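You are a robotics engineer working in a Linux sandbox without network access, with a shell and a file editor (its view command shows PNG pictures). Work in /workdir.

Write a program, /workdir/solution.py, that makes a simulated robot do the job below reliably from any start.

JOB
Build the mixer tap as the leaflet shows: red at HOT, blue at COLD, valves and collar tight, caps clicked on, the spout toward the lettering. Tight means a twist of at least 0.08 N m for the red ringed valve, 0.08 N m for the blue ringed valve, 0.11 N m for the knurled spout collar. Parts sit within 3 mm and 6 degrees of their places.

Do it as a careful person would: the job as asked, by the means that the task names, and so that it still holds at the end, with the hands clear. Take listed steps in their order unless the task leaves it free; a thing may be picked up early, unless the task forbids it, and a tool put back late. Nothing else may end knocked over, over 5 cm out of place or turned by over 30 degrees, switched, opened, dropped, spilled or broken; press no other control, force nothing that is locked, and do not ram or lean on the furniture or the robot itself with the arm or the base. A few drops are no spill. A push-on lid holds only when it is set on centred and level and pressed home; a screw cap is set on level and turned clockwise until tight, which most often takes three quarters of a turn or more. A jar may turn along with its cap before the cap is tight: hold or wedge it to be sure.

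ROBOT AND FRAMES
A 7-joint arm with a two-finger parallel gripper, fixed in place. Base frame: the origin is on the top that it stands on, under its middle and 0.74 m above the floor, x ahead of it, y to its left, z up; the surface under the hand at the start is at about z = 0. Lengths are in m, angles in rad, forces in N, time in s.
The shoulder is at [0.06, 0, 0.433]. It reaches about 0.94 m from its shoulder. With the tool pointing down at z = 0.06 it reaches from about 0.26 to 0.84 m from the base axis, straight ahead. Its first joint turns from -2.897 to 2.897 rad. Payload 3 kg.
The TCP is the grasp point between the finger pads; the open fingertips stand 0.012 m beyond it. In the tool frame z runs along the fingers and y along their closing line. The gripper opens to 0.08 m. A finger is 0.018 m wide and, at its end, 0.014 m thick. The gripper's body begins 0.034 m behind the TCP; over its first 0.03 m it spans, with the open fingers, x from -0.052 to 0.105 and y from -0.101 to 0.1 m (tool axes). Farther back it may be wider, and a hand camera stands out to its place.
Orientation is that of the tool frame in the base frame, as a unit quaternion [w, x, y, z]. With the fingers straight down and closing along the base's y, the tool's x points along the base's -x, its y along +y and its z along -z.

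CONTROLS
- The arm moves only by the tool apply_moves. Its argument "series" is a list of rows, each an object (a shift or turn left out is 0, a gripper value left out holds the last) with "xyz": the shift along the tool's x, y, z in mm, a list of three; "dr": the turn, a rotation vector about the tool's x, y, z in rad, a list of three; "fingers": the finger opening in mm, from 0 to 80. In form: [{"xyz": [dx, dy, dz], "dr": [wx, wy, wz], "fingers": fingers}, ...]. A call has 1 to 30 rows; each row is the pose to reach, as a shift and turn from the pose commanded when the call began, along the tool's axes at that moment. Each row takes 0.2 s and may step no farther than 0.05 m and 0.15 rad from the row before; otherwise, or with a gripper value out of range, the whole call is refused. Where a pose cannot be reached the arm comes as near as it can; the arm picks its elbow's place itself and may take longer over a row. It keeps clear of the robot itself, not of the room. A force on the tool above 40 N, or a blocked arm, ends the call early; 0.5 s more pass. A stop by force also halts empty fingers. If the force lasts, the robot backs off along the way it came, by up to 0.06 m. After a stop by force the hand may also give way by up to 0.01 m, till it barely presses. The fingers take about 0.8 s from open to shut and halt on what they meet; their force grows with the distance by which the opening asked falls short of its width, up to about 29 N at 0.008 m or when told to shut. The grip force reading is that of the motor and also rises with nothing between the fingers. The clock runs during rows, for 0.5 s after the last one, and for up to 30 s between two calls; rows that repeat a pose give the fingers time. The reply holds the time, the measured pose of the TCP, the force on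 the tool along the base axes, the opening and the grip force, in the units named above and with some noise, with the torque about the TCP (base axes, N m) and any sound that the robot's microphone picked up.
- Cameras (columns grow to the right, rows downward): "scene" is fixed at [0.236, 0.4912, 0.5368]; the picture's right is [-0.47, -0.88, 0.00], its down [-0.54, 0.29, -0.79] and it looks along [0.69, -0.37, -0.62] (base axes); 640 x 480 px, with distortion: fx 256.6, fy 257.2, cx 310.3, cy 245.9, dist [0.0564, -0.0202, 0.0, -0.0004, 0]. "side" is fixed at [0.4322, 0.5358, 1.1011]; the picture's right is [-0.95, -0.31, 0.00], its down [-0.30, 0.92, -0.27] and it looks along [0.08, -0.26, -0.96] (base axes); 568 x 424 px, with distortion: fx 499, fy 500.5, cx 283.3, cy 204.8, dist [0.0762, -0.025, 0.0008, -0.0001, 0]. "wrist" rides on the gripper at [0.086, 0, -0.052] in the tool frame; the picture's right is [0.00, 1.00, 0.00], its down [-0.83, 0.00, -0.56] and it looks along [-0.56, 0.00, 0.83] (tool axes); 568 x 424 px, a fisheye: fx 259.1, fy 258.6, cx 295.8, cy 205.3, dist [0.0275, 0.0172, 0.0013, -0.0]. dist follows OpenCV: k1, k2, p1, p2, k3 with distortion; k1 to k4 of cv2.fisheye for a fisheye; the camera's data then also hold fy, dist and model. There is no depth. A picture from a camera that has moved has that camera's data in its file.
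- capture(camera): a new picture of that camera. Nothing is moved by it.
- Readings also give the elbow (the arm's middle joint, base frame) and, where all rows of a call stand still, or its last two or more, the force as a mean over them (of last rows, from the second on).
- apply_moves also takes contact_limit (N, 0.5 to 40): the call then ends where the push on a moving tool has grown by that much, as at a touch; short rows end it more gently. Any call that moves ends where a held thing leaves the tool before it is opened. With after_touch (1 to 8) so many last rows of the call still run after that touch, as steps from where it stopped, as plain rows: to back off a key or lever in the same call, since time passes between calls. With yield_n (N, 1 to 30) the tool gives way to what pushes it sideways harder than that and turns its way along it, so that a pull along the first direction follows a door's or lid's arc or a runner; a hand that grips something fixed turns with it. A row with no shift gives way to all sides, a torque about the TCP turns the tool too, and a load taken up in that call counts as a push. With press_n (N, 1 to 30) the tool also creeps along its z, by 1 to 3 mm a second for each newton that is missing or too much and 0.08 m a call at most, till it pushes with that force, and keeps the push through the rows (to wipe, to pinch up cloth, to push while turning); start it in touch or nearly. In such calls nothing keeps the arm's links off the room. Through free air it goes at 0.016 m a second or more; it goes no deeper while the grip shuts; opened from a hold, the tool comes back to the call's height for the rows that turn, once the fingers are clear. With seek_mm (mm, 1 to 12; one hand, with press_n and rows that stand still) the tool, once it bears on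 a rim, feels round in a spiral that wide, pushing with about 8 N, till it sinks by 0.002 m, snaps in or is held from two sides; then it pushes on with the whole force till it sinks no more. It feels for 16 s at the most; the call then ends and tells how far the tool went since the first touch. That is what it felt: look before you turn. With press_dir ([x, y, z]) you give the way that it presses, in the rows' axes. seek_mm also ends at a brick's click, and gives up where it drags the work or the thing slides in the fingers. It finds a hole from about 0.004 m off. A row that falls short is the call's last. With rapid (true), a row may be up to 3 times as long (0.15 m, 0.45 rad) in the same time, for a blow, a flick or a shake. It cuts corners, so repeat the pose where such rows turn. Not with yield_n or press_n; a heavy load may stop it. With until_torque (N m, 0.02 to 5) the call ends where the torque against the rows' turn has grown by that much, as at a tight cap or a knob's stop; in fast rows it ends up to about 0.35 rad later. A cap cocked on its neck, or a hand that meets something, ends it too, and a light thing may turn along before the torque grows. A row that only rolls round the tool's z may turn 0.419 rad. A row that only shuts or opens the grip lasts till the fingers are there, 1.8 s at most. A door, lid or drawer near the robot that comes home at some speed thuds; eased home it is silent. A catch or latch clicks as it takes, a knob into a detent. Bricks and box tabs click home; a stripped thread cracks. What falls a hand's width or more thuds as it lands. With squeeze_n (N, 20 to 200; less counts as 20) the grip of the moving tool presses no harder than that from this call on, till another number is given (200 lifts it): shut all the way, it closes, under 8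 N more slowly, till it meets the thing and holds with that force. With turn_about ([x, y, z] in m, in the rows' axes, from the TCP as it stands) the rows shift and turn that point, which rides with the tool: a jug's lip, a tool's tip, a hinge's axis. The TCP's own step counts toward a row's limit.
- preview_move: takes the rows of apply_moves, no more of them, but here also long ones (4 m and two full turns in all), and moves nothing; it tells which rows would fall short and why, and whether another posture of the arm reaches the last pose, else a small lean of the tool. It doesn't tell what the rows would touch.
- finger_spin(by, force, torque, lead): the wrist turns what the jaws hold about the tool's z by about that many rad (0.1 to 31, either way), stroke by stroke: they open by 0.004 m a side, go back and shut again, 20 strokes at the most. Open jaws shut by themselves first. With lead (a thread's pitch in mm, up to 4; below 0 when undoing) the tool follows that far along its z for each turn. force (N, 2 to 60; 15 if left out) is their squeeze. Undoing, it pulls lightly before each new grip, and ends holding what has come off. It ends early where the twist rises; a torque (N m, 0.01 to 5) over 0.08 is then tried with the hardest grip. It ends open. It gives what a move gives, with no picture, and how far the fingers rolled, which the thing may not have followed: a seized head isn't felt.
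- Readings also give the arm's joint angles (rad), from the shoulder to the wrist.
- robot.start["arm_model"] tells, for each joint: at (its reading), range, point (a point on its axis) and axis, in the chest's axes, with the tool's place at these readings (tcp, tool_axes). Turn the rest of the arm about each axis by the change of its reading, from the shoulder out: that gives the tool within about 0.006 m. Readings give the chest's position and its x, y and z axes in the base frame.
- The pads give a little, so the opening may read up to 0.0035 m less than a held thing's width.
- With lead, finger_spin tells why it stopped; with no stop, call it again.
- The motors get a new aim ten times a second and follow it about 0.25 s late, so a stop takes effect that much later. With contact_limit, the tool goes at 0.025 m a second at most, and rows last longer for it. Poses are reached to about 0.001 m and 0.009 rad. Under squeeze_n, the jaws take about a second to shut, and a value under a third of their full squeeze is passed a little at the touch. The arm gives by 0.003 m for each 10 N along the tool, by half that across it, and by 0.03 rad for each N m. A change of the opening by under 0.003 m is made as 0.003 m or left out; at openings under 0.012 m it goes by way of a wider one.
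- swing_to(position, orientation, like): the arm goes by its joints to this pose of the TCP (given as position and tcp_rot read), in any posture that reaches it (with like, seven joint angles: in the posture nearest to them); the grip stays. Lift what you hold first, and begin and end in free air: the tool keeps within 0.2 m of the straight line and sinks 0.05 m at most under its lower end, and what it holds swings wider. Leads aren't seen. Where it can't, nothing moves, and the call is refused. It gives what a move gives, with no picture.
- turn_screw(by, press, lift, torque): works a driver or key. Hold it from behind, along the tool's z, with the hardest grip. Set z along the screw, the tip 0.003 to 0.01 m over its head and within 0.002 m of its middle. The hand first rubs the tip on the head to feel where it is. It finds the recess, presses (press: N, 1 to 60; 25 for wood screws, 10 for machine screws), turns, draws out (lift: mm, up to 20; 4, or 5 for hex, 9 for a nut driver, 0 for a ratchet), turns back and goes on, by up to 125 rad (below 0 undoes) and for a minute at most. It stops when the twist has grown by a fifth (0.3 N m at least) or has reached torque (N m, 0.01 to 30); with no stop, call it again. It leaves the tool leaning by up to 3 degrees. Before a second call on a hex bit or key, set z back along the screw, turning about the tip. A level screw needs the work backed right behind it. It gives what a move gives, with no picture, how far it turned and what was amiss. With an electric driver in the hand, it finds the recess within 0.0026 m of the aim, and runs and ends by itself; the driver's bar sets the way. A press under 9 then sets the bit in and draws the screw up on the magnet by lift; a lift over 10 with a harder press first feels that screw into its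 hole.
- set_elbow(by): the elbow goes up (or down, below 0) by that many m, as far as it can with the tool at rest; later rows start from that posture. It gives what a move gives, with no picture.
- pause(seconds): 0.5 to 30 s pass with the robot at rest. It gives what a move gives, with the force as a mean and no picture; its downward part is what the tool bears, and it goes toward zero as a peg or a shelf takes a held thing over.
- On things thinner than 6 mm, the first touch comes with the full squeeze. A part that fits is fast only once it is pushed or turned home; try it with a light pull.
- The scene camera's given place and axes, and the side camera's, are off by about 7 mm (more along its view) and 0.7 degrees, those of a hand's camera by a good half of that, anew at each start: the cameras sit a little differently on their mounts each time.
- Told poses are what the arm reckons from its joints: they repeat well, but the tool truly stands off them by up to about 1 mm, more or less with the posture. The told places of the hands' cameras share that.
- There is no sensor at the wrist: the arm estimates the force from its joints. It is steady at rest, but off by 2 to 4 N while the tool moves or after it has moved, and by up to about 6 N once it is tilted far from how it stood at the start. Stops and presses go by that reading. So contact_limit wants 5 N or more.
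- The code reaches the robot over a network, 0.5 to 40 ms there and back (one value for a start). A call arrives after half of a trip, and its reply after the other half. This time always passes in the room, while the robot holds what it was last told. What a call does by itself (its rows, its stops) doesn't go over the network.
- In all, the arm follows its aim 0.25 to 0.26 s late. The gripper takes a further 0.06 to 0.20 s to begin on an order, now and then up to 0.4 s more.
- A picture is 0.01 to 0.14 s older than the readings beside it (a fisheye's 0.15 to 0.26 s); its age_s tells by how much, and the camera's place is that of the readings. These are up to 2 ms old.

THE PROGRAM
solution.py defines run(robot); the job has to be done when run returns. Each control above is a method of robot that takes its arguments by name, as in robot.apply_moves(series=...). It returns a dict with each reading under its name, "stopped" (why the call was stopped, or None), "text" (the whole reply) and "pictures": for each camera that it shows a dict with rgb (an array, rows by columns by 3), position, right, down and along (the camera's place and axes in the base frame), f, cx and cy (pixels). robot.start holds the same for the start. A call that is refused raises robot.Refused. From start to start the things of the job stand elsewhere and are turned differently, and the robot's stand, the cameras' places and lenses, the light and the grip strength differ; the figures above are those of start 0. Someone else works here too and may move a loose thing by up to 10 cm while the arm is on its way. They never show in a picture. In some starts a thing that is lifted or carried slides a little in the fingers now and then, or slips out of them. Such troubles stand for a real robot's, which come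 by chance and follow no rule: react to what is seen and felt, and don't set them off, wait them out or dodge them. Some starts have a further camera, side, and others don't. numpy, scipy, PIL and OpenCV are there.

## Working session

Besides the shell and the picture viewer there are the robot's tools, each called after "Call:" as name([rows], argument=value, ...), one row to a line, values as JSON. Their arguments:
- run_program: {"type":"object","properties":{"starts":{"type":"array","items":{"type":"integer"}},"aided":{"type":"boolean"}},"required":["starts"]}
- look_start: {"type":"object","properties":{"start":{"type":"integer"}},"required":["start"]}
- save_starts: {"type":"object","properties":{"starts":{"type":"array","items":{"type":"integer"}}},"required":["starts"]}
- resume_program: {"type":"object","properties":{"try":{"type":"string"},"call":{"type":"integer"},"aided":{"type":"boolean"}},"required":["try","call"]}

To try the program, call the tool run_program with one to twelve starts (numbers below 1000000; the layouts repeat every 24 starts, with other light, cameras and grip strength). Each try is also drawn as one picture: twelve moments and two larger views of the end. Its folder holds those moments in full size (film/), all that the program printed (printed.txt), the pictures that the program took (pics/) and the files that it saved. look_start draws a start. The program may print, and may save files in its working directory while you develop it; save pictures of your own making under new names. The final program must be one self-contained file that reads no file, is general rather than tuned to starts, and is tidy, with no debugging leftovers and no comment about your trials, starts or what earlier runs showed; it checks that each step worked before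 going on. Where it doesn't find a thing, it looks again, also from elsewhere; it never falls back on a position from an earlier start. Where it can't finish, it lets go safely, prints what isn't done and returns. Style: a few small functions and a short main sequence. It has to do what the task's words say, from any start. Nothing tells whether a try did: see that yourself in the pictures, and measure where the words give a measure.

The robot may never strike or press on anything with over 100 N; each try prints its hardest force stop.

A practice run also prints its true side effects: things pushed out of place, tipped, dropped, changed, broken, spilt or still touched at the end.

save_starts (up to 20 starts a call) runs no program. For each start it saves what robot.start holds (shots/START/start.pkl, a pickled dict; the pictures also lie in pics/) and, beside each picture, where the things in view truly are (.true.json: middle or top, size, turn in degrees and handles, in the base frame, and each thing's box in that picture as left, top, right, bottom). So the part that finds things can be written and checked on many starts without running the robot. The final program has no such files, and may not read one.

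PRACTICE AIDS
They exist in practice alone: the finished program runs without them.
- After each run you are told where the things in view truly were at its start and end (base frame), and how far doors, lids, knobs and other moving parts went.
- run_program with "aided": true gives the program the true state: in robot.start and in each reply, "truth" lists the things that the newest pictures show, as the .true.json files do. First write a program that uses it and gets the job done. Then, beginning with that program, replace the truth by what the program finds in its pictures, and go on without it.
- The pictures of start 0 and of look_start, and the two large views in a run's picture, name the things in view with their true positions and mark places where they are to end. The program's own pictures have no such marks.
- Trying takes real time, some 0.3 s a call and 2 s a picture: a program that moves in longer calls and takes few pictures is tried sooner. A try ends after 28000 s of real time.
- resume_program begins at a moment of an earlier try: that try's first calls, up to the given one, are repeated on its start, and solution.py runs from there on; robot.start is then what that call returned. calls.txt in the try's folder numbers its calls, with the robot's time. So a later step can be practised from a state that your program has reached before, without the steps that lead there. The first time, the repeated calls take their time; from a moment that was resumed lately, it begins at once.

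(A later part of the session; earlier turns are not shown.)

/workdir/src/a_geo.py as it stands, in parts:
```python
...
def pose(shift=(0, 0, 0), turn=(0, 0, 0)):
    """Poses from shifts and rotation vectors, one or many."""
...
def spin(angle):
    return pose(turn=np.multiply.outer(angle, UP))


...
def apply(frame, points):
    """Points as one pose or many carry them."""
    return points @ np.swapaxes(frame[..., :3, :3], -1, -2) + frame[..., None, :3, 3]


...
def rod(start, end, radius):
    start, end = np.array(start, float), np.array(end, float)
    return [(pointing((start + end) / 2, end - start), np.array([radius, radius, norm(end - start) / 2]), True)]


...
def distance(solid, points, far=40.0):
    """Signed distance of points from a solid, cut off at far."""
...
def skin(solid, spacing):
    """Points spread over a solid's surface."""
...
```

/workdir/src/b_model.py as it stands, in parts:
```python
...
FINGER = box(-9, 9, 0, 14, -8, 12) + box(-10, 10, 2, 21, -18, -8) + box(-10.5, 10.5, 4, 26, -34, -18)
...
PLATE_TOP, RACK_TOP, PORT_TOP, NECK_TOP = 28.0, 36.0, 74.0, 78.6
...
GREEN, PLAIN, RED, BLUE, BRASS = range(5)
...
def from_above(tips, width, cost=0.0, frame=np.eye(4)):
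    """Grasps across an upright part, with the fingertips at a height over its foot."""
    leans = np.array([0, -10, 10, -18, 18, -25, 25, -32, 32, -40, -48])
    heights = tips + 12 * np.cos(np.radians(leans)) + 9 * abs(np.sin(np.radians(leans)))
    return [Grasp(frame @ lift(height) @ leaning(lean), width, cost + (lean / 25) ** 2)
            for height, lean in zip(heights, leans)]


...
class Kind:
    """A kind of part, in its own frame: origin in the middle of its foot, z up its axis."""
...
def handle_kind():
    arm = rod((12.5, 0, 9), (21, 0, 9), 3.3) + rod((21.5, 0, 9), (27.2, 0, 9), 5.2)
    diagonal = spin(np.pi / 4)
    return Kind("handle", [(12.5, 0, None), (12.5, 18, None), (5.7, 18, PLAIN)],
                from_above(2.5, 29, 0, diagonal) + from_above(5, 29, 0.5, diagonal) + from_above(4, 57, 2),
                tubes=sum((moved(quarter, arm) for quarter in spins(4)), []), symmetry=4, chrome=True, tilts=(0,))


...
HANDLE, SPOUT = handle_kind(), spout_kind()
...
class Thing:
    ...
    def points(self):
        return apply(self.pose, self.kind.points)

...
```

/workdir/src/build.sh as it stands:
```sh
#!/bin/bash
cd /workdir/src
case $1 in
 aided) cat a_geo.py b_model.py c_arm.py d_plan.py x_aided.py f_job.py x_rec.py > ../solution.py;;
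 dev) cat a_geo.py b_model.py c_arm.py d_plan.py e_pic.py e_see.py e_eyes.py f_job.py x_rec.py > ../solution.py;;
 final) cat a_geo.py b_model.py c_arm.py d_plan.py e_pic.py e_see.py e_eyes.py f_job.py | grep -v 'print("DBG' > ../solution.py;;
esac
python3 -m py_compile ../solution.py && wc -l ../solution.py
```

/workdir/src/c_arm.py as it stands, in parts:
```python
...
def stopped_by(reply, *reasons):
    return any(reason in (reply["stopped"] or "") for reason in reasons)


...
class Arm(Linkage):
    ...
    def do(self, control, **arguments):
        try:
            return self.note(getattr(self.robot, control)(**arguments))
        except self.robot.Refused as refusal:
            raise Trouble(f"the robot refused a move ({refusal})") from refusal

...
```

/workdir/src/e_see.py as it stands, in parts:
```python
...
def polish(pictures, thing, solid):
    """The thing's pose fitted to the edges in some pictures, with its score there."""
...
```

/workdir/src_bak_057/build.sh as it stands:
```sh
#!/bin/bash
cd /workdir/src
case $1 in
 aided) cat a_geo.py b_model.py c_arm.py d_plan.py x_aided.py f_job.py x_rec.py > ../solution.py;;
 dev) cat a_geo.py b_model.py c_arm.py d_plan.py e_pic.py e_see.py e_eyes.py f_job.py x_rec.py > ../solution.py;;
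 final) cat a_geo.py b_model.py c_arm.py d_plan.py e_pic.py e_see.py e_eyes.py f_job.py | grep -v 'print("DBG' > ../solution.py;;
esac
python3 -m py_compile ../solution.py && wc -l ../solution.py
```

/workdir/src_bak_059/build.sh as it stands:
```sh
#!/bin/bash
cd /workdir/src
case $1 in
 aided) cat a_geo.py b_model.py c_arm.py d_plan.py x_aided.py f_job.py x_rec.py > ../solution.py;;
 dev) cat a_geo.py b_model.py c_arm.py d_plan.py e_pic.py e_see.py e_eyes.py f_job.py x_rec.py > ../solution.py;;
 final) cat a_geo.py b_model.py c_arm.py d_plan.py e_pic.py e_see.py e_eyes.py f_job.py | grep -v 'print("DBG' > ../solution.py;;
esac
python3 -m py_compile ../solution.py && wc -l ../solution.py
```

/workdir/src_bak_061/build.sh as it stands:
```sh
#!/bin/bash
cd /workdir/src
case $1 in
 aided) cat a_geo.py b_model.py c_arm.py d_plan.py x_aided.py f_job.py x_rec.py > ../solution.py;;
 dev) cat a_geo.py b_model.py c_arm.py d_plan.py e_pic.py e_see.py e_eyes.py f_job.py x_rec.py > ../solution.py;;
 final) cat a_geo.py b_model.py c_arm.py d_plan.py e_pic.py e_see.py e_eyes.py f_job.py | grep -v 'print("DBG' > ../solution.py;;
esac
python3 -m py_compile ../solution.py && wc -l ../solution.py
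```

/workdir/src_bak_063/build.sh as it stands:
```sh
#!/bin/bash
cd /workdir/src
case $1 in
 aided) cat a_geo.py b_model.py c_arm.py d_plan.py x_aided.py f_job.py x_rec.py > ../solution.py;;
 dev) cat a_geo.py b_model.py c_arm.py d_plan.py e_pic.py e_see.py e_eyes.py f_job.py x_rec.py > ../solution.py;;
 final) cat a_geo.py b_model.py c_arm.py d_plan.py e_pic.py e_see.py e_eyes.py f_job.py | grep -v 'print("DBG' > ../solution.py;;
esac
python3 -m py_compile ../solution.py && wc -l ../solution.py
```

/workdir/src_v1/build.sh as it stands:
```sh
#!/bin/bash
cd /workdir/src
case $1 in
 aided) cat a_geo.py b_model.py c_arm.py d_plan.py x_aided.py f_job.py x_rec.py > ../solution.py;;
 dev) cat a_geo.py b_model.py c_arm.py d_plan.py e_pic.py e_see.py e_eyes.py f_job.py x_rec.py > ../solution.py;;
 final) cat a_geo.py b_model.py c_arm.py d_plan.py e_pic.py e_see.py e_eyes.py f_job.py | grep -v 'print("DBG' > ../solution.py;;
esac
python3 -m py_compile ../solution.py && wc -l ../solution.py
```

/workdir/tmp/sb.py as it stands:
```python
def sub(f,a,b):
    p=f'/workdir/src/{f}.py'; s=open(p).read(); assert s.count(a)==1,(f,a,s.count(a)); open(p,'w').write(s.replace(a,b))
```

Call:
run_program(starts=[220,221,222,223,224,225,226,227,228,229,230,231], aided=true)

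```text
start 220: the program ran to its end; ended at 1039 s after 547 calls; force stops 0; side effects: none; picture: runs/065_start220/film.png
truly, at the start (base frame, m): valve shroud middle [0.404, 0.18, 0.012], turned -82.0 degrees; cross handle middle [0.489, 0.085, 0.009], turned -51.0 degrees; valve shroud middle [0.696, 0.094, 0.012], turned -75.0 degrees; cross handle middle [0.658, 0.005, 0.009], turned -176.0 degrees; spout bush middle [0.269, 0.252, 0.02], turned -36.0 degrees; swan neck spout middle [0.816, 0.355, 0.106], turned 90.0 degrees; red ringed valve middle [0.52, 0.407, 0.011], turned 117.0 degrees; red handle cap middle [0.366, 0.365, 0.007], turned -136.0 degrees; blue ringed valve middle [0.698, 0.402, 0.011], turned -115.0 degrees; blue handle cap middle [0.847, 0.185, 0.007], turned 124.0 degrees; knurled spout collar middle [0.825, 0.002, 0.014], turned 76.0 degrees; leaflet middle [0.515, 0.547, 0.133], turned -1.0 degrees
truly, at the end (base frame, m): valve shroud middle [0.51, 0.22, 0.086], turned -97.0 degrees; cross handle middle [0.51, 0.22, 0.107], turned -1.0 degrees; valve shroud middle [0.69, 0.22, 0.086], turned -61.0 degrees; cross handle middle [0.69, 0.22, 0.107], turned -179.0 degrees; spout bush middle [0.6, 0.221, 0.07], turned -87.0 degrees; swan neck spout middle [0.601, 0.159, 0.163], turned 0.0 degrees; red ringed valve middle [0.51, 0.22, 0.089], turned 0.0 degrees; red handle cap middle [0.51, 0.22, 0.123], turned 179.0 degrees; blue ringed valve middle [0.69, 0.22, 0.089], turned -150.0 degrees; blue handle cap middle [0.69, 0.22, 0.123], turned 94.0 degrees; knurled spout collar middle [0.6, 0.22, 0.082], turned 45.0 degrees
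The tap is built. | cpu 107

start 221: the program ran to its end; ended at 890 s after 480 calls; force stops 0; side effects: none; picture: runs/065_start221/film.png
truly, at the start (base frame, m): valve shroud middle [0.456, 0.039, 0.012], turned -152.0 degrees; cross handle middle [0.275, 0.305, 0.009], turned -148.0 degrees; valve shroud middle [0.544, 0.061, 0.012], turned -57.0 degrees; cross handle middle [0.74, 0.133, 0.009], turned -86.0 degrees; spout bush middle [0.409, 0.102, 0.02], turned -21.0 degrees; swan neck spout middle [0.716, 0.355, 0.106], turned 90.0 degrees; red ringed valve middle [0.465, 0.399, 0.011], turned 93.0 degrees; red handle cap middle [0.275, 0.167, 0.007], turned -114.0 degrees; blue ringed valve middle [0.531, 0.31, 0.011], turned -90.0 degrees; blue handle cap middle [0.775, 0.266, 0.007], turned 148.0 degrees; knurled spout collar middle [0.792, 0.031, 0.014], turned -42.0 degrees
truly, at the end (base frame, m): valve shroud middle [0.41, 0.219, 0.086], turned -137.0 degrees; cross handle middle [0.41, 0.22, 0.107], turned -179.0 degrees; valve shroud middle [0.59, 0.22, 0.086], turned -42.0 degrees; cross handle middle [0.59, 0.22, 0.107], turned -91.0 degrees; spout bush middle [0.5, 0.22, 0.07], turned 6.0 degrees; swan neck spout middle [0.501, 0.159, 0.163], turned 1.0 degrees; red ringed valve middle [0.41, 0.22, 0.089], turned 15.0 degrees; red handle cap middle [0.41, 0.22, 0.123], turned -114.0 degrees; blue ringed valve middle [0.59, 0.22, 0.089], turned -135.0 degrees; blue handle cap middle [0.59, 0.22, 0.123], turned 133.0 degrees; knurled spout collar middle [0.5, 0.22, 0.082], turned 33.0 degrees
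Trying again: the handle is not where it was
The tap is built. | cpu 84

start 222: the program ran to its end; ended at 1052 s after 531 calls; force stops 1, the hardest at 40 N; side effects: none; picture: runs/065_start222/film.png
truly, at the start (base frame, m): valve shroud middle [0.405, 0.422, 0.012], turned -67.0 degrees; cross handle middle [0.728, 0.254, 0.009], turned -144.0 degrees; valve shroud middle [0.288, -0.028, 0.012], turned 125.0 degrees; cross handle middle [0.353, 0.221, 0.009], turned 129.0 degrees; spout bush middle [0.786, 0.437, 0.02], turned -52.0 degrees; swan neck spout middle [0.452, -0.121, 0.106], turned -45.0 degrees; red ringed valve middle [0.646, 0.116, 0.011], turned 81.0 degrees; red handle cap middle [0.762, 0.37, 0.007], turned -35.0 degrees; blue ringed valve middle [0.545, 0.037, 0.011], turned -63.0 degrees; blue handle cap middle [0.378, -0.072, 0.007], turned 106.0 degrees; knurled spout collar middle [0.299, -0.187, 0.014], turned -61.0 degrees
truly, at the end (base frame, m): valve shroud middle [0.573, 0.191, 0.086], turned -81.0 degrees; cross handle middle [0.573, 0.191, 0.107], turned -135.0 degrees; valve shroud middle [0.445, 0.064, 0.086], turned 144.0 degrees; cross handle middle [0.445, 0.064, 0.107], turned 47.0 degrees; spout bush middle [0.509, 0.127, 0.07], turned 118.0 degrees; swan neck spout middle [0.465, 0.169, 0.163], turned -134.0 degrees; red ringed valve middle [0.573, 0.191, 0.089], turned -126.0 degrees; red handle cap middle [0.573, 0.191, 0.123], turned -20.0 degrees; blue ringed valve middle [0.445, 0.064, 0.089], turned -91.0 degrees; blue handle cap middle [0.445, 0.064, 0.123], turned 151.0 degrees; knurled spout collar middle [0.509, 0.127, 0.082], turned -31.0 degrees
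The tap is built. | cpu 129

start 223: the program ran to its end; ended at 1045 s after 575 calls; force stops 0; side effects: none; picture: runs/065_start223/film.png
truly, at the start (base frame, m): valve shroud middle [0.776, 0.122, 0.012], turned 138.0 degrees; cross handle middle [0.577, 0.389, 0.009], turned 174.0 degrees; valve shroud middle [0.396, -0.196, 0.012], turned 7.0 degrees; cross handle middle [0.522, 0.291, 0.009], turned 74.0 degrees; spout bush middle [0.827, 0.328, 0.02], turned -136.0 degrees; swan neck spout middle [0.522, -0.121, 0.106], turned -45.0 degrees; red ringed valve middle [0.704, 0.06, 0.051], turned -135.0 degrees; red handle cap middle [0.841, 0.286, 0.007], turned -146.0 degrees; blue ringed valve middle [0.7, -0.013, 0.011], turned 117.0 degrees; blue handle cap middle [0.362, 0.029, 0.007], turned -126.0 degrees; knurled spout collar middle [0.328, 0.099, 0.014], turned -161.0 degrees
truly, at the end (base frame, m): valve shroud middle [0.644, 0.191, 0.086], turned 168.0 degrees; cross handle middle [0.643, 0.191, 0.107], turned 136.0 degrees; valve shroud middle [0.517, 0.064, 0.086], turned 131.0 degrees; cross handle middle [0.516, 0.064, 0.107], turned 135.0 degrees; spout bush middle [0.58, 0.127, 0.071], turned -149.0 degrees; swan neck spout middle [0.536, 0.169, 0.163], turned -134.0 degrees; red ringed valve middle [0.643, 0.191, 0.089], turned -105.0 degrees; red handle cap middle [0.643, 0.191, 0.123], turned -117.0 degrees; blue ringed valve middle [0.516, 0.064, 0.089], turned -105.0 degrees; blue handle cap middle [0.516, 0.064, 0.123], turned -142.0 degrees; knurled spout collar middle [0.58, 0.127, 0.082], turned -176.0 degrees
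Trying again: the blue valve slipped out of the fingers
Trying again: the fingers did not get round the handle
Trying again: the bush slipped out of the fingers
The tap is built. | cpu 105

start 224: the program ran to its end; ended at 969 s after 528 calls; force stops 0; side effects: none; picture: runs/065_start224/film.png
truly, at the start (base frame, m): valve shroud middle [0.11, 0.45, 0.012], turned 42.0 degrees; cross handle middle [0.189, 0.141, 0.009], turned -91.0 degrees; valve shroud middle [0.734, 0.361, 0.012], turned -5.0 degrees; cross handle middle [0.499, 0.175, 0.009], turned 81.0 degrees; spout bush middle [0.403, 0.158, 0.02], turned 150.0 degrees; swan neck spout middle [0.616, 0.455, 0.106], turned 90.0 degrees; red ringed valve middle [0.39, 0.512, 0.011], turned 111.0 degrees; red handle cap middle [0.145, 0.286, 0.007], turned 101.0 degrees; blue ringed valve middle [0.442, 0.516, 0.011], turned -56.0 degrees; blue handle cap middle [0.661, 0.389, 0.007], turned -42.0 degrees; knurled spout collar middle [0.657, 0.302, 0.014], turned 27.0 degrees; leaflet middle [0.331, 0.653, 0.133], turned -4.0 degrees
truly, at the end (base frame, m): valve shroud middle [0.31, 0.319, 0.086], turned -18.0 degrees; cross handle middle [0.49, 0.32, 0.107], turned -87.0 degrees; valve shroud middle [0.49, 0.319, 0.086], turned 85.0 degrees; cross handle middle [0.31, 0.32, 0.107], turned 93.0 degrees; spout bush middle [0.4, 0.32, 0.07], turned 171.0 degrees; swan neck spout middle [0.401, 0.26, 0.163], turned 1.0 degrees; red ringed valve middle [0.31, 0.32, 0.089], turned 16.0 degrees; red handle cap middle [0.31, 0.32, 0.123], turned 86.0 degrees; blue ringed valve middle [0.49, 0.32, 0.089], turned -100.0 degrees; blue handle cap middle [0.49, 0.32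, 0.123], turned -89.0 degrees; knurled spout collar middle [0.4, 0.32, 0.082], turned 91.0 degrees
The tap is built. | cpu 84

start 225: the program ran to its end; ended at 903 s after 482 calls; force stops 0; side effects: none; picture: runs/065_start225/film.png
truly, at the start (base frame, m): valve shroud middle [0.814, 0.085, 0.012], turned -178.0 degrees; cross handle middle [0.432, 0.345, 0.009], turned -116.0 degrees; valve shroud middle [0.462, 0.208, 0.012], turned -86.0 degrees; cross handle middle [0.345, 0.051, 0.009], turned 52.0 degrees; spout bush middle [0.632, 0.313, 0.02], turned -161.0 degrees; swan neck spout middle [0.522, -0.121, 0.106], turned -45.0 degrees; red ringed valve middle [0.755, 0.035, 0.011], turned -75.0 degrees; red handle cap middle [0.756, 0.241, 0.007], turned 173.0 degrees; blue ringed valve middle [0.691, -0.032, 0.011], turned 109.0 degrees; blue handle cap middle [0.405, 0.006, 0.007], turned -71.0 degrees; knurled spout collar middle [0.43, -0.076, 0.014], turned 36.0 degrees
truly, at the end (base frame, m): valve shroud middle [0.643, 0.191, 0.086], turned -118.0 degrees; cross handle middle [0.643, 0.19, 0.107], turned -136.0 degrees; valve shroud middle [0.516, 0.063, 0.086], turned -101.0 degrees; cross handle middle [0.516, 0.063, 0.107], turned 45.0 degrees; spout bush middle [0.58, 0.127, 0.071], turned 168.0 degrees; swan neck spout middle [0.537, 0.171, 0.162], turned -135.0 degrees; red ringed valve middle [0.643, 0.191, 0.089], turned -142.0 degrees; red handle cap middle [0.643, 0.191, 0.123], turned -156.0 degrees; blue ringed valve middle [0.516, 0.064, 0.089], turned 60.0 degrees; blue handle cap middle [0.516, 0.064, 0.123], turned -43.0 degrees; knurled spout collar middle [0.58, 0.127, 0.082], turned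 79.0 degrees
Trying again: the blue valve is not where it was
The tap is built. | cpu 86

start 226: the program ran to its end; ended at 907 s after 477 calls; force stops 0; side effects: none; picture: runs/065_start226/film.png
truly, at the start (base frame, m): valve shroud middle [0.241, 0.072, 0.012], turned 129.0 degrees; cross handle middle [0.359, 0.125, 0.009], turned -63.0 degrees; valve shroud middle [0.833, 0.002, 0.012], turned 47.0 degrees; cross handle middle [0.646, -0.019, 0.009], turned -143.0 degrees; spout bush middle [0.503, -0.015, 0.02], turned 148.0 degrees; swan neck spout middle [0.816, 0.255, 0.106], turned 90.0 degrees; red ringed valve middle [0.615, 0.307, 0.011], turned 55.0 degrees; red handle cap middle [0.29, 0.213, 0.007], turned 149.0 degrees; blue ringed valve middle [0.63, 0.255, 0.051], turned 0.0 degrees; blue handle cap middle [0.851, 0.147, 0.007], turned -161.0 degrees; knurled spout collar middle [0.857, 0.2, 0.014], turned -7.0 degrees
truly, at the end (base frame, m): valve shroud middle [0.511, 0.12, 0.086], turned 129.0 degrees; cross handle middle [0.51, 0.12, 0.107], turned -90.0 degrees; valve shroud middle [0.69, 0.12, 0.086], turned 121.0 degrees; cross handle middle [0.69, 0.12, 0.107], turned 177.0 degrees; spout bush middle [0.6, 0.121, 0.071], turned 150.0 degrees; swan neck spout middle [0.599, 0.059, 0.162], turned 0.0 degrees; red ringed valve middle [0.51, 0.12, 0.089], turned -15.0 degrees; red handle cap middle [0.51, 0.12, 0.123], turned 134.0 degrees; blue ringed valve middle [0.69, 0.12, 0.089], turned -14.0 degrees; blue handle cap middle [0.69, 0.12, 0.123], turned 154.0 degrees; knurled spout collar middle [0.6, 0.12, 0.082], turned 40.0 degrees
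The tap is built. | cpu 75

start 227: the program ran to its end; ended at 904 s after 474 calls; force stops 0; side effects: none; picture: runs/065_start227/film.png
truly, at the start (base frame, m): valve shroud middle [0.16, 0.534, 0.012], turned 166.0 degrees; cross handle middle [0.343, 0.631, 0.009], turned 57.0 degrees; valve shroud middle [0.163, 0.376, 0.012], turned -138.0 degrees; cross handle middle [0.186, 0.102, 0.009], turned 134.0 degrees; spout bush middle [0.276, 0.749, 0.02], turned 54.0 degrees; swan neck spout middle [0.455, 0.084, 0.106], turned 0.0 degrees; red ringed valve middle [0.507, 0.331, 0.011], turned -150.0 degrees; red handle cap middle [0.303, 0.531, 0.007], turned 13.0 degrees; blue ringed valve middle [0.501, 0.292, 0.011], turned -159.0 degrees; blue handle cap middle [0.3, 0.069, 0.007], turned -29.0 degrees; knurled spout collar middle [0.245, -0.033, 0.014], turned 137.0 degrees; leaflet middle [0.66, 0.441, 0.133], turned -86.0 degrees
truly, at the end (base frame, m): valve shroud middle [0.32, 0.39, 0.086], turned 121.0 degrees; cross handle middle [0.32, 0.39, 0.107], turned 90.0 degrees; valve shroud middle [0.32, 0.21, 0.086], turned 162.0 degrees; cross handle middle [0.321, 0.21, 0.107], turned 180.0 degrees; spout bush middle [0.32, 0.3, 0.071], turned 102.0 degrees; swan neck spout middle [0.26, 0.301, 0.163], turned -90.0 degrees; red ringed valve middle [0.32, 0.39, 0.089], turned 4.0 degrees; red handle cap middle [0.32, 0.39, 0.123], turned 28.0 degrees; blue ringed valve middle [0.32, 0.21, 0.089], turned 165.0 degrees; blue handle cap middle [0.32, 0.21, 0.123], turned 1.0 degrees; knurled spout collar middle [0.32, 0.3, 0.082], turned -143.0 degrees
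The tap is built. | cpu 78

start 228: the program ran to its end; ended at 1026 s after 539 calls; force stops 1, the hardest at 40 N; side effects: none; picture: runs/065_start228/film.png
truly, at the start (base frame, m): valve shroud middle [0.25, 0.021, 0.012], turned -132.0 degrees; cross handle middle [0.236, -0.064, 0.009], turned -167.0 degrees; valve shroud middle [0.704, 0.296, 0.012], turned 167.0 degrees; cross handle middle [0.621, 0.036, 0.009], turned -92.0 degrees; spout bush middle [0.248, 0.274, 0.02], turned 164.0 degrees; swan neck spout middle [0.566, 0.305, 0.106], turned 90.0 degrees; red ringed valve middle [0.355, 0.262, 0.011], turned 112.0 degrees; red handle cap middle [0.15, 0.232, 0.007], turned -156.0 degrees; blue ringed valve middle [0.394, 0.261, 0.035], turned 99.0 degrees; blue handle cap middle [0.63, 0.127, 0.007], turned -35.0 degrees; knurled spout collar middle [0.748, 0.091, 0.014], turned -140.0 degrees
truly, at the end (base frame, m): valve shroud middle [0.261, 0.17, 0.086], turned -73.0 degrees; cross handle middle [0.26, 0.17, 0.107], turned -178.0 degrees; valve shroud middle [0.44, 0.17, 0.086], turned -134.0 degrees; cross handle middle [0.44, 0.17, 0.107], turned -90.0 degrees; spout bush middle [0.35, 0.171, 0.071], turned 150.0 degrees; swan neck spout middle [0.35, 0.109, 0.162], turned 0.0 degrees; red ringed valve middle [0.26, 0.17, 0.089], turned -21.0 degrees; red handle cap middle [0.26, 0.17, 0.123], turned 121.0 degrees; blue ringed valve middle [0.44, 0.17, 0.089], turned 43.0 degrees; blue handle cap middle [0.44, 0.17, 0.123], turned -50.0 degrees; knurled spout collar middle [0.35, 0.17, 0.082], turned -72.0 degrees
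Trying again: the handle at HOT is not home
Trying again: there is no room to grip the red cap
Trying again: the fingertips did not come down on the red cap
The tap is built. | cpu 147

start 229: the program ran to its end; ended at 967 s after 516 calls; force stops 0; side effects: none; picture: runs/065_start229/film.png
truly, at the start (base frame, m): valve shroud middle [0.424, 0.313, 0.012], turned -42.0 degrees; cross handle middle [0.712, 0.217, 0.009], turned 8.0 degrees; valve shroud middle [0.361, 0.14, 0.012], turned 141.0 degrees; cross handle middle [0.261, 0.073, 0.009], turned -9.0 degrees; spout bush middle [0.628, 0.293, 0.02], turned 74.0 degrees; swan neck spout middle [0.452, -0.192, 0.106], turned -45.0 degrees; red ringed valve middle [0.657, -0.083, 0.011], turned -149.0 degrees; red handle cap middle [0.698, 0.042, 0.007], turned -179.0 degrees; blue ringed valve middle [0.602, -0.122, 0.011], turned 111.0 degrees; blue handle cap middle [0.38, -0.154, 0.007], turned -165.0 degrees; knurled spout collar middle [0.278, -0.139, 0.014], turned 61.0 degrees; leaflet middle [0.776, -0.149, 0.133], turned -132.0 degrees
truly, at the end (base frame, m): valve shroud middle [0.573, 0.12, 0.086], turned -87.0 degrees; cross handle middle [0.573, 0.12, 0.107], turned 46.0 degrees; valve shroud middle [0.446, -0.007, 0.086], turned 96.0 degrees; cross handle middle [0.446, -0.007, 0.107], turned -45.0 degrees; spout bush middle [0.509, 0.056, 0.071], turned 75.0 degrees; swan neck spout middle [0.465, 0.099, 0.162], turned -135.0 degrees; red ringed valve middle [0.573, 0.12, 0.089], turned -29.0 degrees; red handle cap middle [0.573, 0.12, 0.123], turned -149.0 degrees; blue ringed valve middle [0.445, -0.007, 0.089], turned -90.0 degrees; blue handle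 cap middle [0.445, -0.007, 0.123], turned -135.0 degrees; knurled spout collar middle [0.509, 0.057, 0.082], turned 91.0 degrees
Trying again: the blue valve is not where it was
The tap is built. | cpu 104

start 230: the program ran to its end; ended at 1101 s after 586 calls; force stops 0; side effects: none; picture: runs/065_start230/film.png
truly, at the start (base frame, m): valve shroud middle [0.323, 0.242, 0.012], turned 112.0 degrees; cross handle middle [0.084, 0.324, 0.009], turned 13.0 degrees; valve shroud middle [0.44, 0.314, 0.012], turned -21.0 degrees; cross handle middle [0.537, 0.676, 0.009], turned -151.0 degrees; spout bush middle [0.411, 0.375, 0.02], turned -160.0 degrees; swan neck spout middle [0.397, 0.687, 0.106], turned 135.0 degrees; red ringed valve middle [0.246, 0.468, 0.011], turned 129.0 degrees; red handle cap middle [0.254, 0.222, 0.007], turned 161.0 degrees; blue ringed valve middle [0.285, 0.639, 0.011], turned 128.0 degrees; blue handle cap middle [0.474, 0.622, 0.007], turned 160.0 degrees; knurled spout collar middle [0.649, 0.497, 0.014], turned -38.0 degrees
truly, at the end (base frame, m): valve shroud middle [0.275, 0.375, 0.086], turned 112.0 degrees; cross handle middle [0.276, 0.374, 0.107], turned -46.0 degrees; valve shroud middle [0.403, 0.502, 0.086], turned 24.0 degrees; cross handle middle [0.403, 0.502, 0.107], turned -134.0 degrees; spout bush middle [0.339, 0.439, 0.07], turned -145.0 degrees; swan neck spout middle [0.382, 0.395, 0.163], turned 45.0 degrees; red ringed valve middle [0.276, 0.375, 0.089], turned -30.0 degrees; red handle cap middle [0.276, 0.375, 0.123], turned 176.0 degrees; blue ringed valve middle [0.403, 0.502, 0.089], turned -106.0 degrees; blue handle cap middle [0.403, 0.502, 0.123],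 turned -156.0 degrees; knurled spout collar middle [0.34, 0.438, 0.082], turned -9.0 degrees
Trying again: the red valve slipped out of the fingers
Trying again: the handle slipped out of the fingers
The tap is built. | cpu 115

start 231: the program ran to its end; ended at 883 s after 467 calls; force stops 0; side effects: none; picture: runs/065_start231/film.png
truly, at the start (base frame, m): valve shroud middle [0.748, 0.239, 0.012], turned -135.0 degrees; cross handle middle [0.487, 0.427, 0.009], turned -123.0 degrees; valve shroud middle [0.252, 0.224, 0.012], turned 168.0 degrees; cross handle middle [0.346, 0.324, 0.009], turned 153.0 degrees; spout bush middle [0.748, 0.315, 0.02], turned -79.0 degrees; swan neck spout middle [0.487, -0.015, 0.106], turned -45.0 degrees; red ringed valve middle [0.679, 0.116, 0.011], turned -37.0 degrees; red handle cap middle [0.812, 0.361, 0.007], turned 22.0 degrees; blue ringed valve middle [0.619, 0.117, 0.051], turned -135.0 degrees; blue handle cap middle [0.349, 0.092, 0.007], turned 36.0 degrees; knurled spout collar middle [0.349, 0.021, 0.014], turned -140.0 degrees
truly, at the end (base frame, m): valve shroud middle [0.608, 0.298, 0.086], turned -150.0 degrees; cross handle middle [0.609, 0.297, 0.107], turned -135.0 degrees; valve shroud middle [0.48, 0.169, 0.086], turned 138.0 degrees; cross handle middle [0.481, 0.169, 0.107], turned 134.0 degrees; spout bush middle [0.545, 0.233, 0.071], turned -37.0 degrees; swan neck spout middle [0.502, 0.277, 0.163], turned -137.0 degrees; red ringed valve middle [0.608, 0.297, 0.089], turned 33.0 degrees; red handle cap middle [0.608, 0.297, 0.123], turned 20.0 degrees; blue ringed valve middle [0.481, 0.17, 0.089], turned -166.0 degrees; blue handle cap middle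 [0.481, 0.17, 0.123], turned 50.0 degrees; knurled spout collar middle [0.544, 0.233, 0.082], turned -109.0 degrees
The tap is built. | cpu 83
```

```bash
cd /workdir; for r in 065_start222 065_start228 061_start179 061_start180 061_start181; do echo == $r; grep -B4 -A2 "passed its limit" runs/$r/log.txt | cut -c1-190; done; cat tmp/cj.py
```

```text
== 065_start222
[17]DBG found red valve 0.64 [639. 117.  10.] 0
DBG plan inf 6.2
DBG slide plan 1.1
[18]DBG refit red valve 0.61 [-0.5  0.2  0. ]
DBG event apply_moves call 68 186.9 None stopped in row 4: the force on the tool passed its limit at 40 N (the readings are from af [642. 117.  33.]
DBG slid [ 2.9 -0.2  0.1] [100.1   0.2   0. ]
[19]DBG gone red valve [739. 117.  10.] 0.0
== 065_start228
DBG == handle at HOT 483.5
[43]DBG found handle 0.7 [237. -65.   9.] 0
DBG plan 2.1 inf
[44]DBG refit handle 0.62 [-0.2 -0.2  0. ]
DBG event apply_moves call 232 497.8 None stopped in row 1: the force on the tool passed its limit at 40 N (the readings are from af [238. -65.  19.]
DBG grip handle 27.0 29 cost 2.1 tilt 32 [-0.6  0.7  0.1  2.8 -0.1  0.3  0.2]
[45]DBG hand 0.39 [7.5 0.1 5.8] [-0.1 -0.3 -0. ]
== 061_start179
DBG == handle at COLD 537.5
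[52]DBG found handle 0.73 [187. 103.   9.] 0
DBG plan 4.0 inf
[53]DBG refit handle 0.65 [ 0.2 -0.   0. ]
DBG event apply_moves call 268 553.7 None stopped in row 1: the force on the tool passed its limit at 40 N (the readings are from af [188. 103.  20.]
DBG grip handle 23.8 29 cost 4.0 tilt 40 [ 0.8  0.7 -0.1  2.7  1.1  0.6 -0.4]
DBG event apply_moves call 269 554.3 None stopped in row 1: the held thing left the tool; the commanded pose is now the measured one [187. 102.  26.]
== 061_start180
DBG == handle at HOT 908.9
[86]DBG found handle 0.73 [236. -65.   9.] 0
DBG plan 2.1 inf
[87]DBG refit handle 0.58 [0.1 0.2 0. ]
DBG event apply_moves call 457 923.6 None stopped in row 1: the force on the tool passed its limit at 40 N (the readings are from af [236. -64.  20.]
DBG grip handle 23.9 29 cost 2.1 tilt 32 [-0.6  0.7  0.1  2.8 -0.1  0.3  0.2]
[88]DBG hand 0.52 [1.1 0.  0.9] [0.3 0.2 0. ]
== 061_start181
[69]DBG hand 0.64 [-0.1 -0.1  0.1] [ 0.  -0.1  0. ]
DBG aim [ 0.2  0.  -0. ]
DBG foot [0.1 0.  2.1] tilt 1 [-0.3  0.3  0.2  2.7 -0.4  0.1 -2.9]
[70]DBG hand 0.61 [ 0.5  0.4 -0.2] [ 0.  -0.1 -0. ]
DBG event apply_moves call 374 689.9 None stopped in row 3: the force on the tool passed its limit at 40 N (the readings are from af [446.  -7. 133.]
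DBG heard snap 116.5
[71]DBG aim [ 0.2 -0.   0.1]
import sys,pickle,glob,numpy as np
d=sorted(glob.glob(f'/workdir/runs/*{sys.argv[1]}'))[-1]; a,b=int(sys.argv[2]),int(sys.argv[3])
for c in pickle.load(open(d+'/calls.pkl','rb')):
    if a<=c[0]<=b and c[1]!='pause': print(c[0],c[1][:6],{k[:5]:v for k,v in c[2].items() if k in('contact_limit','press_n','by')} or '',c[3],c[4],np.round(c[5]).astype(int),round(c[6]*1000,1),(c[7] or '')[8:50],np.round(c[9],1),c[10].replace('follow<','').replace('do<',''))
```

```bash
cd /workdir/tmp; python3 cj.py 065_start222 62 70 | cut -c1-170; echo; python3 cj.py 065_start228 228 235| cut -c1-170; echo;  python3 cj.py 061_start179 264 270| cut -c1-170; echo; python3 cj.py 061_start181 370 376| cut -c1-170; grep -A60 "== handle at HOT 483" ../runs/065_start228/log.txt | cut -c1-120 | grep -v "DBG aim\|DBG plan"
```

```text
62 apply_  11 [640.  117.   72.9] [-2  1  1] 0.0  [ 0.1  0.8  0.1  2.  -0.1  0.4 -1.8] pass_through<travel
65 apply_ {'conta': 12} 2 [639.2 116.8  39.2] [-1  0  1] 0.0  [ 0.2  0.9  0.   1.9 -0.1  0.3 -1.8] line<settle
66 apply_ {'conta': 5} 8 [640.  116.4  33.1] [-2 -2  0] 0.0 in row 6: the force on the tool changed by [ 0.2  0.9  0.   1.9 -0.1  0.4 -1.8] line<slide
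67 apply_  1 [639.9 116.4  33.1] [-2 -2  4] 0.0  [ 0.2  0.9  0.   1.9 -0.1  0.4 -1.8] line<rise
68 apply_ {'conta': 16} 30 [642.2 116.8  33.1] [-1 -1  2] 0.0 in row 4: the force on the tool passed its [ 0.2  0.9  0.   1.9 -0.1  0.4 -1.8] line<slide
69 apply_  2 [642.2 117.4  72.5] [ 0 -1  1] 0.0  [ 0.1  0.8  0.1  2.  -0.1  0.4 -1.8] line<rise
70 apply_  4 [688.9 167.4 107.9] [-2  0  2] 0.0  [ 0.1  0.8  0.1  1.8 -0.2  0.6 -2. ] pass_through<travel

228 apply_  2 [237.6 -64.4  72.6] [ 1 -1  1] 45.0  [-0.6  0.4  0.2  2.9 -0.1  0.4  0.2] pass_through<travel
231 apply_ {'conta': 9} 2 [236.5 -64.7  17.6] [1 2 3] 45.0  [-0.6  0.7  0.1  2.8 -0.1  0.3  0.2] line<close_on
232 apply_  2 [237.5 -65.1  18.9] [1 1 2] 27.0 in row 1: the force on the tool passed its [-0.6  0.7  0.1  2.8 -0.1  0.3  0.2] fingers<close_on<grip
233 apply_  1 [236.5 -64.5  23.6] [-1  1  2] 26.7  [-0.6  0.6  0.1  2.8 -0.1  0.3  0.2] line<rise
234 apply_  2 [236.6 -64.8  77.4] [-1  1  1] 26.7  [-0.7  0.4  0.2  2.9 -0.1  0.4  0.2] line<take

264 apply_  8 [187.1 102.6  75.2] [ 3  2 -3] 45.0  [ 0.9  0.5 -0.3  2.8  0.9  0.7 -0.3] pass_through<travel
267 apply_ {'conta': 9} 2 [187.3 103.   19.9] [ 2  2 -3] 45.0  [ 0.8  0.7 -0.1  2.7  1.1  0.6 -0.4] line<close_on
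268 apply_  2 [187.8 102.7  20.5] [ 3  3 -3] 23.8 in row 1: the force on the tool passed its [ 0.8  0.7 -0.1  2.7  1.1  0.6 -0.4] fingers<close_on<grip
269 apply_  1 [187.4 102.5  25.5] [ 3  2 -6] 24.1 in row 1: the held thing left the tool; th [ 0.8  0.7 -0.2  2.7  1.   0.6 -0.4] line<rise
270 apply_  2 [187.4 102.6  25.4] [ 3  2 -5] 38.2  [ 0.8  0.7 -0.2  2.7  1.   0.6 -0.4] fingers<recover<build

370 apply_ {'conta': 6} 4 [446.5  -7.1 135.7] [-2  0  0] 19.8 in row 4: the force on the tool changed by [-0.3  0.3  0.2  2.7 -0.4  0.1 -2.9] line<lower
371 apply_ {'conta': 6} 2 [446.4  -7.1 135.1] [-1  2 -2] 19.8 in row 2: the force on the tool changed by [-0.3  0.3  0.2  2.7 -0.4  0.1 -2.9] line<lower
374 apply_ {'press': 14} 8 [446.3  -7.2 132.7] [-2  2 -1] 19.8 in row 3: the force on the tool passed its [-0.3  0.3  0.2  2.7 -0.4  0.1 -2.8] push<click<put_on
375 apply_ {'press': 22} 8 [446.1  -6.9 131.4] [-9  1 24] 19.8  [-0.3  0.3  0.2  2.7 -0.4  0.1 -2.8] push<click<put_on
376 apply_  2 [446.   -6.9 131.3] [-2  1 -2] 37.6  [-0.3  0.3  0.2  2.7 -0.4  0.1 -2.8] fingers<let_go<put_on
DBG == handle at HOT 483.5
[43]DBG found handle 0.7 [237. -65.   9.] 0
[44]DBG refit handle 0.62 [-0.2 -0.2  0. ]
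DBG event apply_moves call 232 497.8 None stopped in row 1: the force on the tool passed its limit at 40 N (the readings
DBG grip handle 27.0 29 cost 2.1 tilt 32 [-0.6  0.7  0.1  2.8 -0.1  0.3  0.2]
[45]DBG hand 0.39 [7.5 0.1 5.8] [-0.1 -0.3 -0. ]
[46]DBG hand 0.39 [ 9.2 -0.9 12.1] [ 0.1 -0.1 -0.2]
DBG foot [ 0.3  0.4 -1.4] tilt 32 [-0.1  0.4  0.6  2.7 -0.5  0.8  0.3]
[47]DBG hand 0.23 [ 5.7 -0.3 -1. ] [ 0.3 -9.6 -0.2]
DBG height 12.5 0.18
DBG height 15.5 0.11
DBG elbow 120 60
DBG height 11.5 0.1
Trying again: the handle at HOT is not home
DBG == handle at COLD 535.6
[51][52]DBG found handle 0.68 [622.  36.   9.] 0
[53]DBG refit handle 0.63 [ 0.  -0.2  0. ]
DBG grip handle 27.9 29 cost 0.2 tilt 0 [-0.2  0.9  0.2  2.  -0.6  0.3 -0.2]
[54]DBG hand 0.61 [ 0.  -0.5 -0.5] [0.1 0.3 0.2]
[55]DBG hand 0.58 [ 0.1 -0.1 -0. ] [ 0.2 -0.1 -0.1]
DBG foot [-0.1 -0.1  0.4] tilt 0 [-0.   0.4  0.3  2.6 -0.7  0.2  0.2]
[56]DBG hand 0.53 [-0.   0.1 -0.1] [ 0.1  0.1 -0. ]
DBG height 0.5 0.57
DBG == handle at HOT 579.3
[58]DBG now handle 0 is collar 0 0.51
DBG new handle [235. -63.   9.] 0.52
[59]DBG found collar 0.51 [252. 164. 129.] 0
[60][61]DBG found handle 0.66 [235. -63.   9.] 0
[62]DBG refit handle 0.66 [0.2 0.1 0. ]
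DBG grip handle 56.4 57 cost 4.5 tilt 32 [-0.   0.7 -0.2  2.8 -0.5  0.2  0.1]
[63]DBG hand 0.61 [ 0.1 -0.2 -0.2] [-0.2  0.1  0.4]
[64]DBG hand 0.56 [-0.2  0.3  0.5] [-0.4 -0.2  0.3]
DBG foot [-0.  -0.1 -0.3] tilt 33 [0.3 0.3 0.3 2.8 0.4 0.6 0.2]
[65]DBG hand 0.36 [-7.1  1.   2.5] [-0.1 -0.1  0. ]
DBG height 0.0 0.37
DBG == blue cap at COLD 630.9
[67]DBG found blue cap 0.76 [632. 128.   8.] 0
[68]DBG refit blue cap 0.79 [-0.   0.1  0. ]
DBG grip blue cap 20.1 21 cost 0.1 tilt 0 [ 0.3  0.9 -0.1  1.9  0.2  0.3  0.9]
[69]DBG hand 0.62 [-0.4  0.3 -0.5] [-0.1 -0.1  0. ]
[70]DBG hand 0.57 [-0.1  0.3  0.4] [-0.1  0.2 -0. ]
DBG foot [-0.   0.2  0.1] tilt 0 [ 0.6  0.3 -0.1  2.6  0.2  0.2  1.3]
[71]DBG hand 0.58 [ 0.2 -0.1 -0.2] [ 0.1 -0.  -0. ]
DBG heard snap 116.6
DBG height 0.5 0.73
DBG == red cap at HOT 663.0
[73]DBG found red cap 0.82 [151. 233.   8.] 0
```

```bash
cd /workdir/tmp; grep -A62 "== red cap at HOT 663" ../runs/065_start228/log.txt | cut -c1-130 | grep -v "DBG aim\|DBG hand"; cat > k2.py <<'EOF'
from st import *
rods=HANDLE.tubes
for tips in (2.5,5):
  for g,lean in zip(from_above(tips,29,0,spin(np.pi/4)),[0,-10,10,-18,18,-25,25,-32,32,-40,-48]):
    if lean>0: continue
    out=[]
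    for s in np.arange(-6,6.1,1):
        tool=pose(spin(np.pi/4)[:3,0]*s)@g.tool
        pts=skin(FINGER[:1],1.0)
        for w in np.arange(40,20,-.25):
            P=pts+[0,w/2,0]
            if distance(rods,apply(tool,P)).min()<0: break
        out.append(w)
    print(tips,lean,out)
EOF
python3 k2.py
```

```text
DBG == red cap at HOT 663.0
[73]DBG found red cap 0.82 [151. 233.   8.] 0
DBG plan inf inf
DBG slide plan 23.3
Trying again: there is no room to grip the red cap
DBG == red cap at HOT 706.2
[74][75]DBG gone collar [253. 166. 129.] 0.19
DBG found red cap 0.85 [151. 233.   8.] 0
DBG plan inf inf
DBG slide plan 5.5
[76]DBG refit red cap 0.0 [0. 0. 0.]
DBG slid [ 0.7  0.7 -8.8] [-70.7  70.7   0. ]
Trying again: the fingertips did not come down on the red cap
DBG == red cap at HOT 744.0
[77]DBG gone red cap [150. 233.   8.] 0.0
DBG new red cap [188. 321.   8.] 0.77
DBG found red cap 0.0 [150. 233.   8.] 0
[78][79]DBG found red cap 0.86 [188. 321.   8.] 0
DBG plan 1.8 inf
[80]DBG refit red cap 0.82 [0.4 0.  0. ]
DBG grip red cap 20.1 21 cost 1.8 tilt 25 [ 1.   0.7  0.1  2.4 -1.   0.5  0.1]
DBG foot [-0.1  0.  -0.3] tilt 25 [ 0.6  0.2  0.1  2.8 -0.1  0.6  0. ]
DBG heard snap 116.4
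DBG height -0.5 0.75
DBG == bush 793.8
[85]DBG found bush 0.81 [249. 275.  20.] 0
DBG plan 0.3 inf
[86]DBG refit bush 0.79 [ 0.1 -0.1  0. ]
DBG grip bush 24.0 25 cost 0.3 tilt 10 [ 0.8  0.6  0.1  2.7 -0.2  0.1  0.3]
DBG foot [-0.7 -0.   0.1] tilt 10 [ 0.4  0.4  0.1  2.7 -0.1  0.2  0.1]
DBG height 0.5 0.76
DBG == collar 824.0
[91]DBG found collar 0.7 [749.  91.  16.] 0
DBG plan 0.4 inf
[92]DBG refit collar 0.74 [-0.3 -0.2  0. ]
DBG grip collar 41.1 42 cost 0.4 tilt 10 [ 0.1  1.1 -0.   1.3  0.3  0.8  1. ]
DBG foot [ 0.1 -0.2  0.2] tilt 10 [ 0.4  0.4  0.1  2.7 -0.2  0.2  0.2]
DBG spin 10.996 5 None 70.3 [ 0.6  0.4  0.1  2.8  0.3 -0.1  0.6]
DBG spin 8.151 5 the twist at the wrist rose to the torque asked for 67.4 [ 0.6  0.4  0.   2.8  0.2 -0.1  0.3]
DBG height 0.0 0.61
DBG == spout 963.4
[98][99]DBG spout 0.61 [np.float64(0.59), np.float64(0.56)] [555. 305. 132.] [ 0.9  0.8 -1.2]
DBG swivel -90.1 [-135.1  158.6  -59.4] [-1.   0.6 90.1]
[100]DBG refit spout 0.58 [ 1.6  0.2 -0. ]
DBG grip spout 20.7 22 cost 4.1 tilt 1 [ 0.8  0.5 -0.2  2.1  0.2  0.6  0.4]
2.5 0 [np.float64(40.0), np.float64(40.0), np.float64(40.0), np.float64(38.5), np.float64(31.0), np.float64(29.0), np.float64(27.0), np.float64(29.0), np.float64(31.0), np.float64(38.5), np.float64(40.0), np.float64(40.0), np.float64(40.0)]
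2.5 -10 [np.float64(40.0), np.float64(40.0), np.float64(38.5), np.float64(31.25), np.float64(29.25), np.float64(28.0), np.float64(30.0), np.float64(32.0), np.float64(39.5), np.float64(40.0), np.float64(40.0), np.float64(40.0), np.float64(40.0)]
2.5 -18 [np.float64(40.0), np.float64(39.0), np.float64(31.25), np.float64(29.25), np.float64(29.25), np.float64(31.25), np.float64(39.0), np.float64(40.0), np.float64(40.0), np.float64(40.0), np.float64(40.0), np.float64(40.0), np.float64(40.0)]
2.5 -25 [np.float64(39.5), np.float64(37.5), np.float64(30.0), np.float64(29.0), np.float64(31.0), np.float64(38.75), np.float64(40.0), np.float64(40.0), np.float64(40.0), np.float64(40.0), np.float64(40.0), np.float64(40.0), np.float64(40.0)]
2.5 -32 [np.float64(38.5), np.float64(30.75), np.float64(28.75), np.float64(26.75), np.float64(28.25), np.float64(37.75), np.float64(39.75), np.float64(40.0), np.float64(40.0), np.float64(40.0), np.float64(40.0), np.float64(40.0), np.float64(40.0)]
2.5 -40 [np.float64(38.25), np.float64(36.0), np.float64(28.0), np.float64(26.0), np.float64(25.25), np.float64(27.25), np.float64(36.25), np.float64(38.25), np.float64(40.0), np.float64(40.0), np.float64(40.0), np.float64(40.0), np.float64(40.0)]
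2.5 -48 [np.float64(39.25), np.float64(37.25), np.float64(28.25), np.float64(26.25), np.float64(24.5), np.float64(26.5), np.float64(28.5), np.float64(36.75), np.float64(38.75), np.float64(40.0), np.float64(40.0), np.float64(40.0), np.float64(40.0)]
5 0 [np.float64(40.0), np.float64(40.0), np.float64(40.0), np.float64(38.5), np.float64(31.25), np.float64(29.25), np.float64(27.25), np.float64(29.25), np.float64(31.25), np.float64(38.5), np.float64(40.0), np.float64(40.0), np.float64(40.0)]
5 -10 [np.float64(40.0), np.float64(39.75), np.float64(37.75), np.float64(30.25), np.float64(28.25), np.float64(28.75), np.float64(30.75), np.float64(38.25), np.float64(40.0), np.float64(40.0), np.float64(40.0), np.float64(40.0), np.float64(40.0)]
5 -18 [np.float64(39.25), np.float64(31.75), np.float64(29.75), np.float64(27.75), np.float64(28.75), np.float64(30.75), np.float64(38.5), np.float64(40.0), np.float64(40.0), np.float64(40.0), np.float64(40.0), np.float64(40.0), np.float64(40.0)]
5 -25 [np.float64(37.0), np.float64(29.5), np.float64(27.5), np.float64(25.5), np.float64(23.75), np.float64(25.75), np.float64(37.0), np.float64(39.0), np.float64(40.0), np.float64(40.0), np.float64(40.0), np.float64(40.0), np.float64(40.0)]
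5 -32 [np.float64(29.5), np.float64(27.5), np.float64(25.5), np.float64(23.5), np.float64(21.5), np.float64(22.25), np.float64(24.25), np.float64(26.25), np.float64(36.25), np.float64(38.25), np.float64(40.0), np.float64(40.0), np.float64(40.0)]
5 -40 [np.float64(27.75), np.float64(25.75), np.float64(23.75), np.float64(21.75), np.float64(20.25), np.float64(21.25), np.float64(23.25), np.float64(25.25), np.float64(27.25), np.float64(36.25), np.float64(38.25), np.float64(40.0), np.float64(40.0)]
5 -48 [np.float64(26.75), np.float64(24.75), np.float64(22.75), np.float64(20.25), np.float64(20.25), np.float64(22.0), np.float64(24.0), np.float64(26.0), np.float64(28.0), np.float64(36.0), np.float64(38.25), np.float64(40.0), np.float64(40.0)]
```

```bash
cd /workdir/tmp; python3 - <<'EOF'
from sb import sub
sub('c_arm','''        self.do("apply_moves", series=[{"fingers": float(np.clip(opening, 0, 80))}] * 2)
''','''        rows = [{"fingers": float(np.clip(opening, 0, 80))}] * 2
        if stopped_by(self.do("apply_moves", series=rows), "passed its limit"):     # that halts the fingers, too
            self.do("apply_moves", series=rows)
''')
sub('b_model','''def handle_kind():
    arm = rod((12.5, 0, 9), (21, 0, 9), 3.3) + rod((21.5, 0, 9), (27.2, 0, 9), 5.2)
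    diagonal = spin(np.pi / 4)
    return Kind("handle", [(12.5, 0, None), (12.5, 18, None), (5.7, 18, PLAIN)],
                from_above(2.5, 29, 0, diagonal) + from_above(5, 29, 0.5, diagonal) + from_above(4, 57, 2),
''','''def handle_kind():
    def between_arms(grasp):
        back = np.clip(8 * grasp.tool[0, 2], -2.7, 2.7)     # so that leaning fingers stand midway between them
        return replace(grasp, tool=spin(np.pi / 4) @ pose((-back, 0, 0)) @ grasp.tool)

    arm = rod((12.5, 0, 9), (21, 0, 9), 3.3) + rod((21.5, 0, 9), (27.2, 0, 9), 5.2)
    return Kind("handle", [(12.5, 0, None), (12.5, 18, None), (5.7, 18, PLAIN)],
                [*map(between_arms, from_above(2.5, 29) + from_above(5, 29, 0.5)), *from_above(4, 57, 2)],
''')
sub('e_see','''    options = [polish(pictures, thing, solid)]
    if thing.kind not in VALVES:
''','''    options, level = [polish(pictures, thing, solid)], thing.points[:, 2].min()
    if thing.kind not in VALVES and level < RACK_TOP + 5:
''')
sub('e_see','options[0].middle, thing.points[:, 2].min(), kinds','options[0].middle, level, kinds')
EOF
cat > k3.py <<'EOF'
from st import *
pts=skin(FINGER[:1],1.0); out=[]
for g in HANDLE.grasps[:22]:
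    for w in np.arange(40,20,-.25):
        if distance(HANDLE.tubes,apply(g.tool,pts+[0,w/2,0])).min()<0: break
    out.append(float(w))
print(out)
EOF
python3 k3.py; grep -h "grip handle" ../runs/06[015]*/log.txt | sed 's/.*grip handle//' | awk '{print $6,$2,$1}' | sort -n | awk '{printf "%s:%s/%s  ",$1,$3,$2}'
```

```text
[27.0, 28.0, 28.0, 28.5, 28.5, 29.75, 29.75, 26.75, 26.75, 25.25, 25.75, 27.25, 28.0, 28.0, 27.75, 27.75, 25.0, 25.0, 23.0, 23.0, 20.25, 20.25]
0:0.0/29  0:27.8/29  0:27.9/29  0:27.9/29  0:27.9/29  0:27.9/29  0:28.0/29  0:28.0/29  0:28.0/29  0:28.1/29  0:28.1/29  0:28.1/29  0:28.1/29  0:28.1/29  0:28.1/29  0:28.1/29  0:28.1/29  0:28.1/29  0:28.1/29  0:28.2/29  0:28.2/29  0:28.2/29  0:28.2/29  0:28.3/29  0:28.3/29  0:28.3/29  0:28.3/29  0:28.3/29  0:28.3/29  0:28.3/29  0:28.3/29  0:28.4/29  0:28.4/29  0:28.4/29  0:56.4/57  1:28.1/29  10:28.4/29  10:28.5/29  10:28.5/29  10:28.6/29  10:28.6/29  10:28.6/29  10:28.8/29  10:28.8/29  10:28.8/29  18:28.9/29  18:29.3/29  18:29.3/29  18:29.4/29  25:29.7/29  25:56.4/57  32:23.9/29  32:27.0/29  32:56.4/57  40:23.8/29  40:23.8/29  40:23.8/29  40:23.9/29  
```

```bash
cd /workdir; src/build.sh dev
```

```text
2193 ../solution.py
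```

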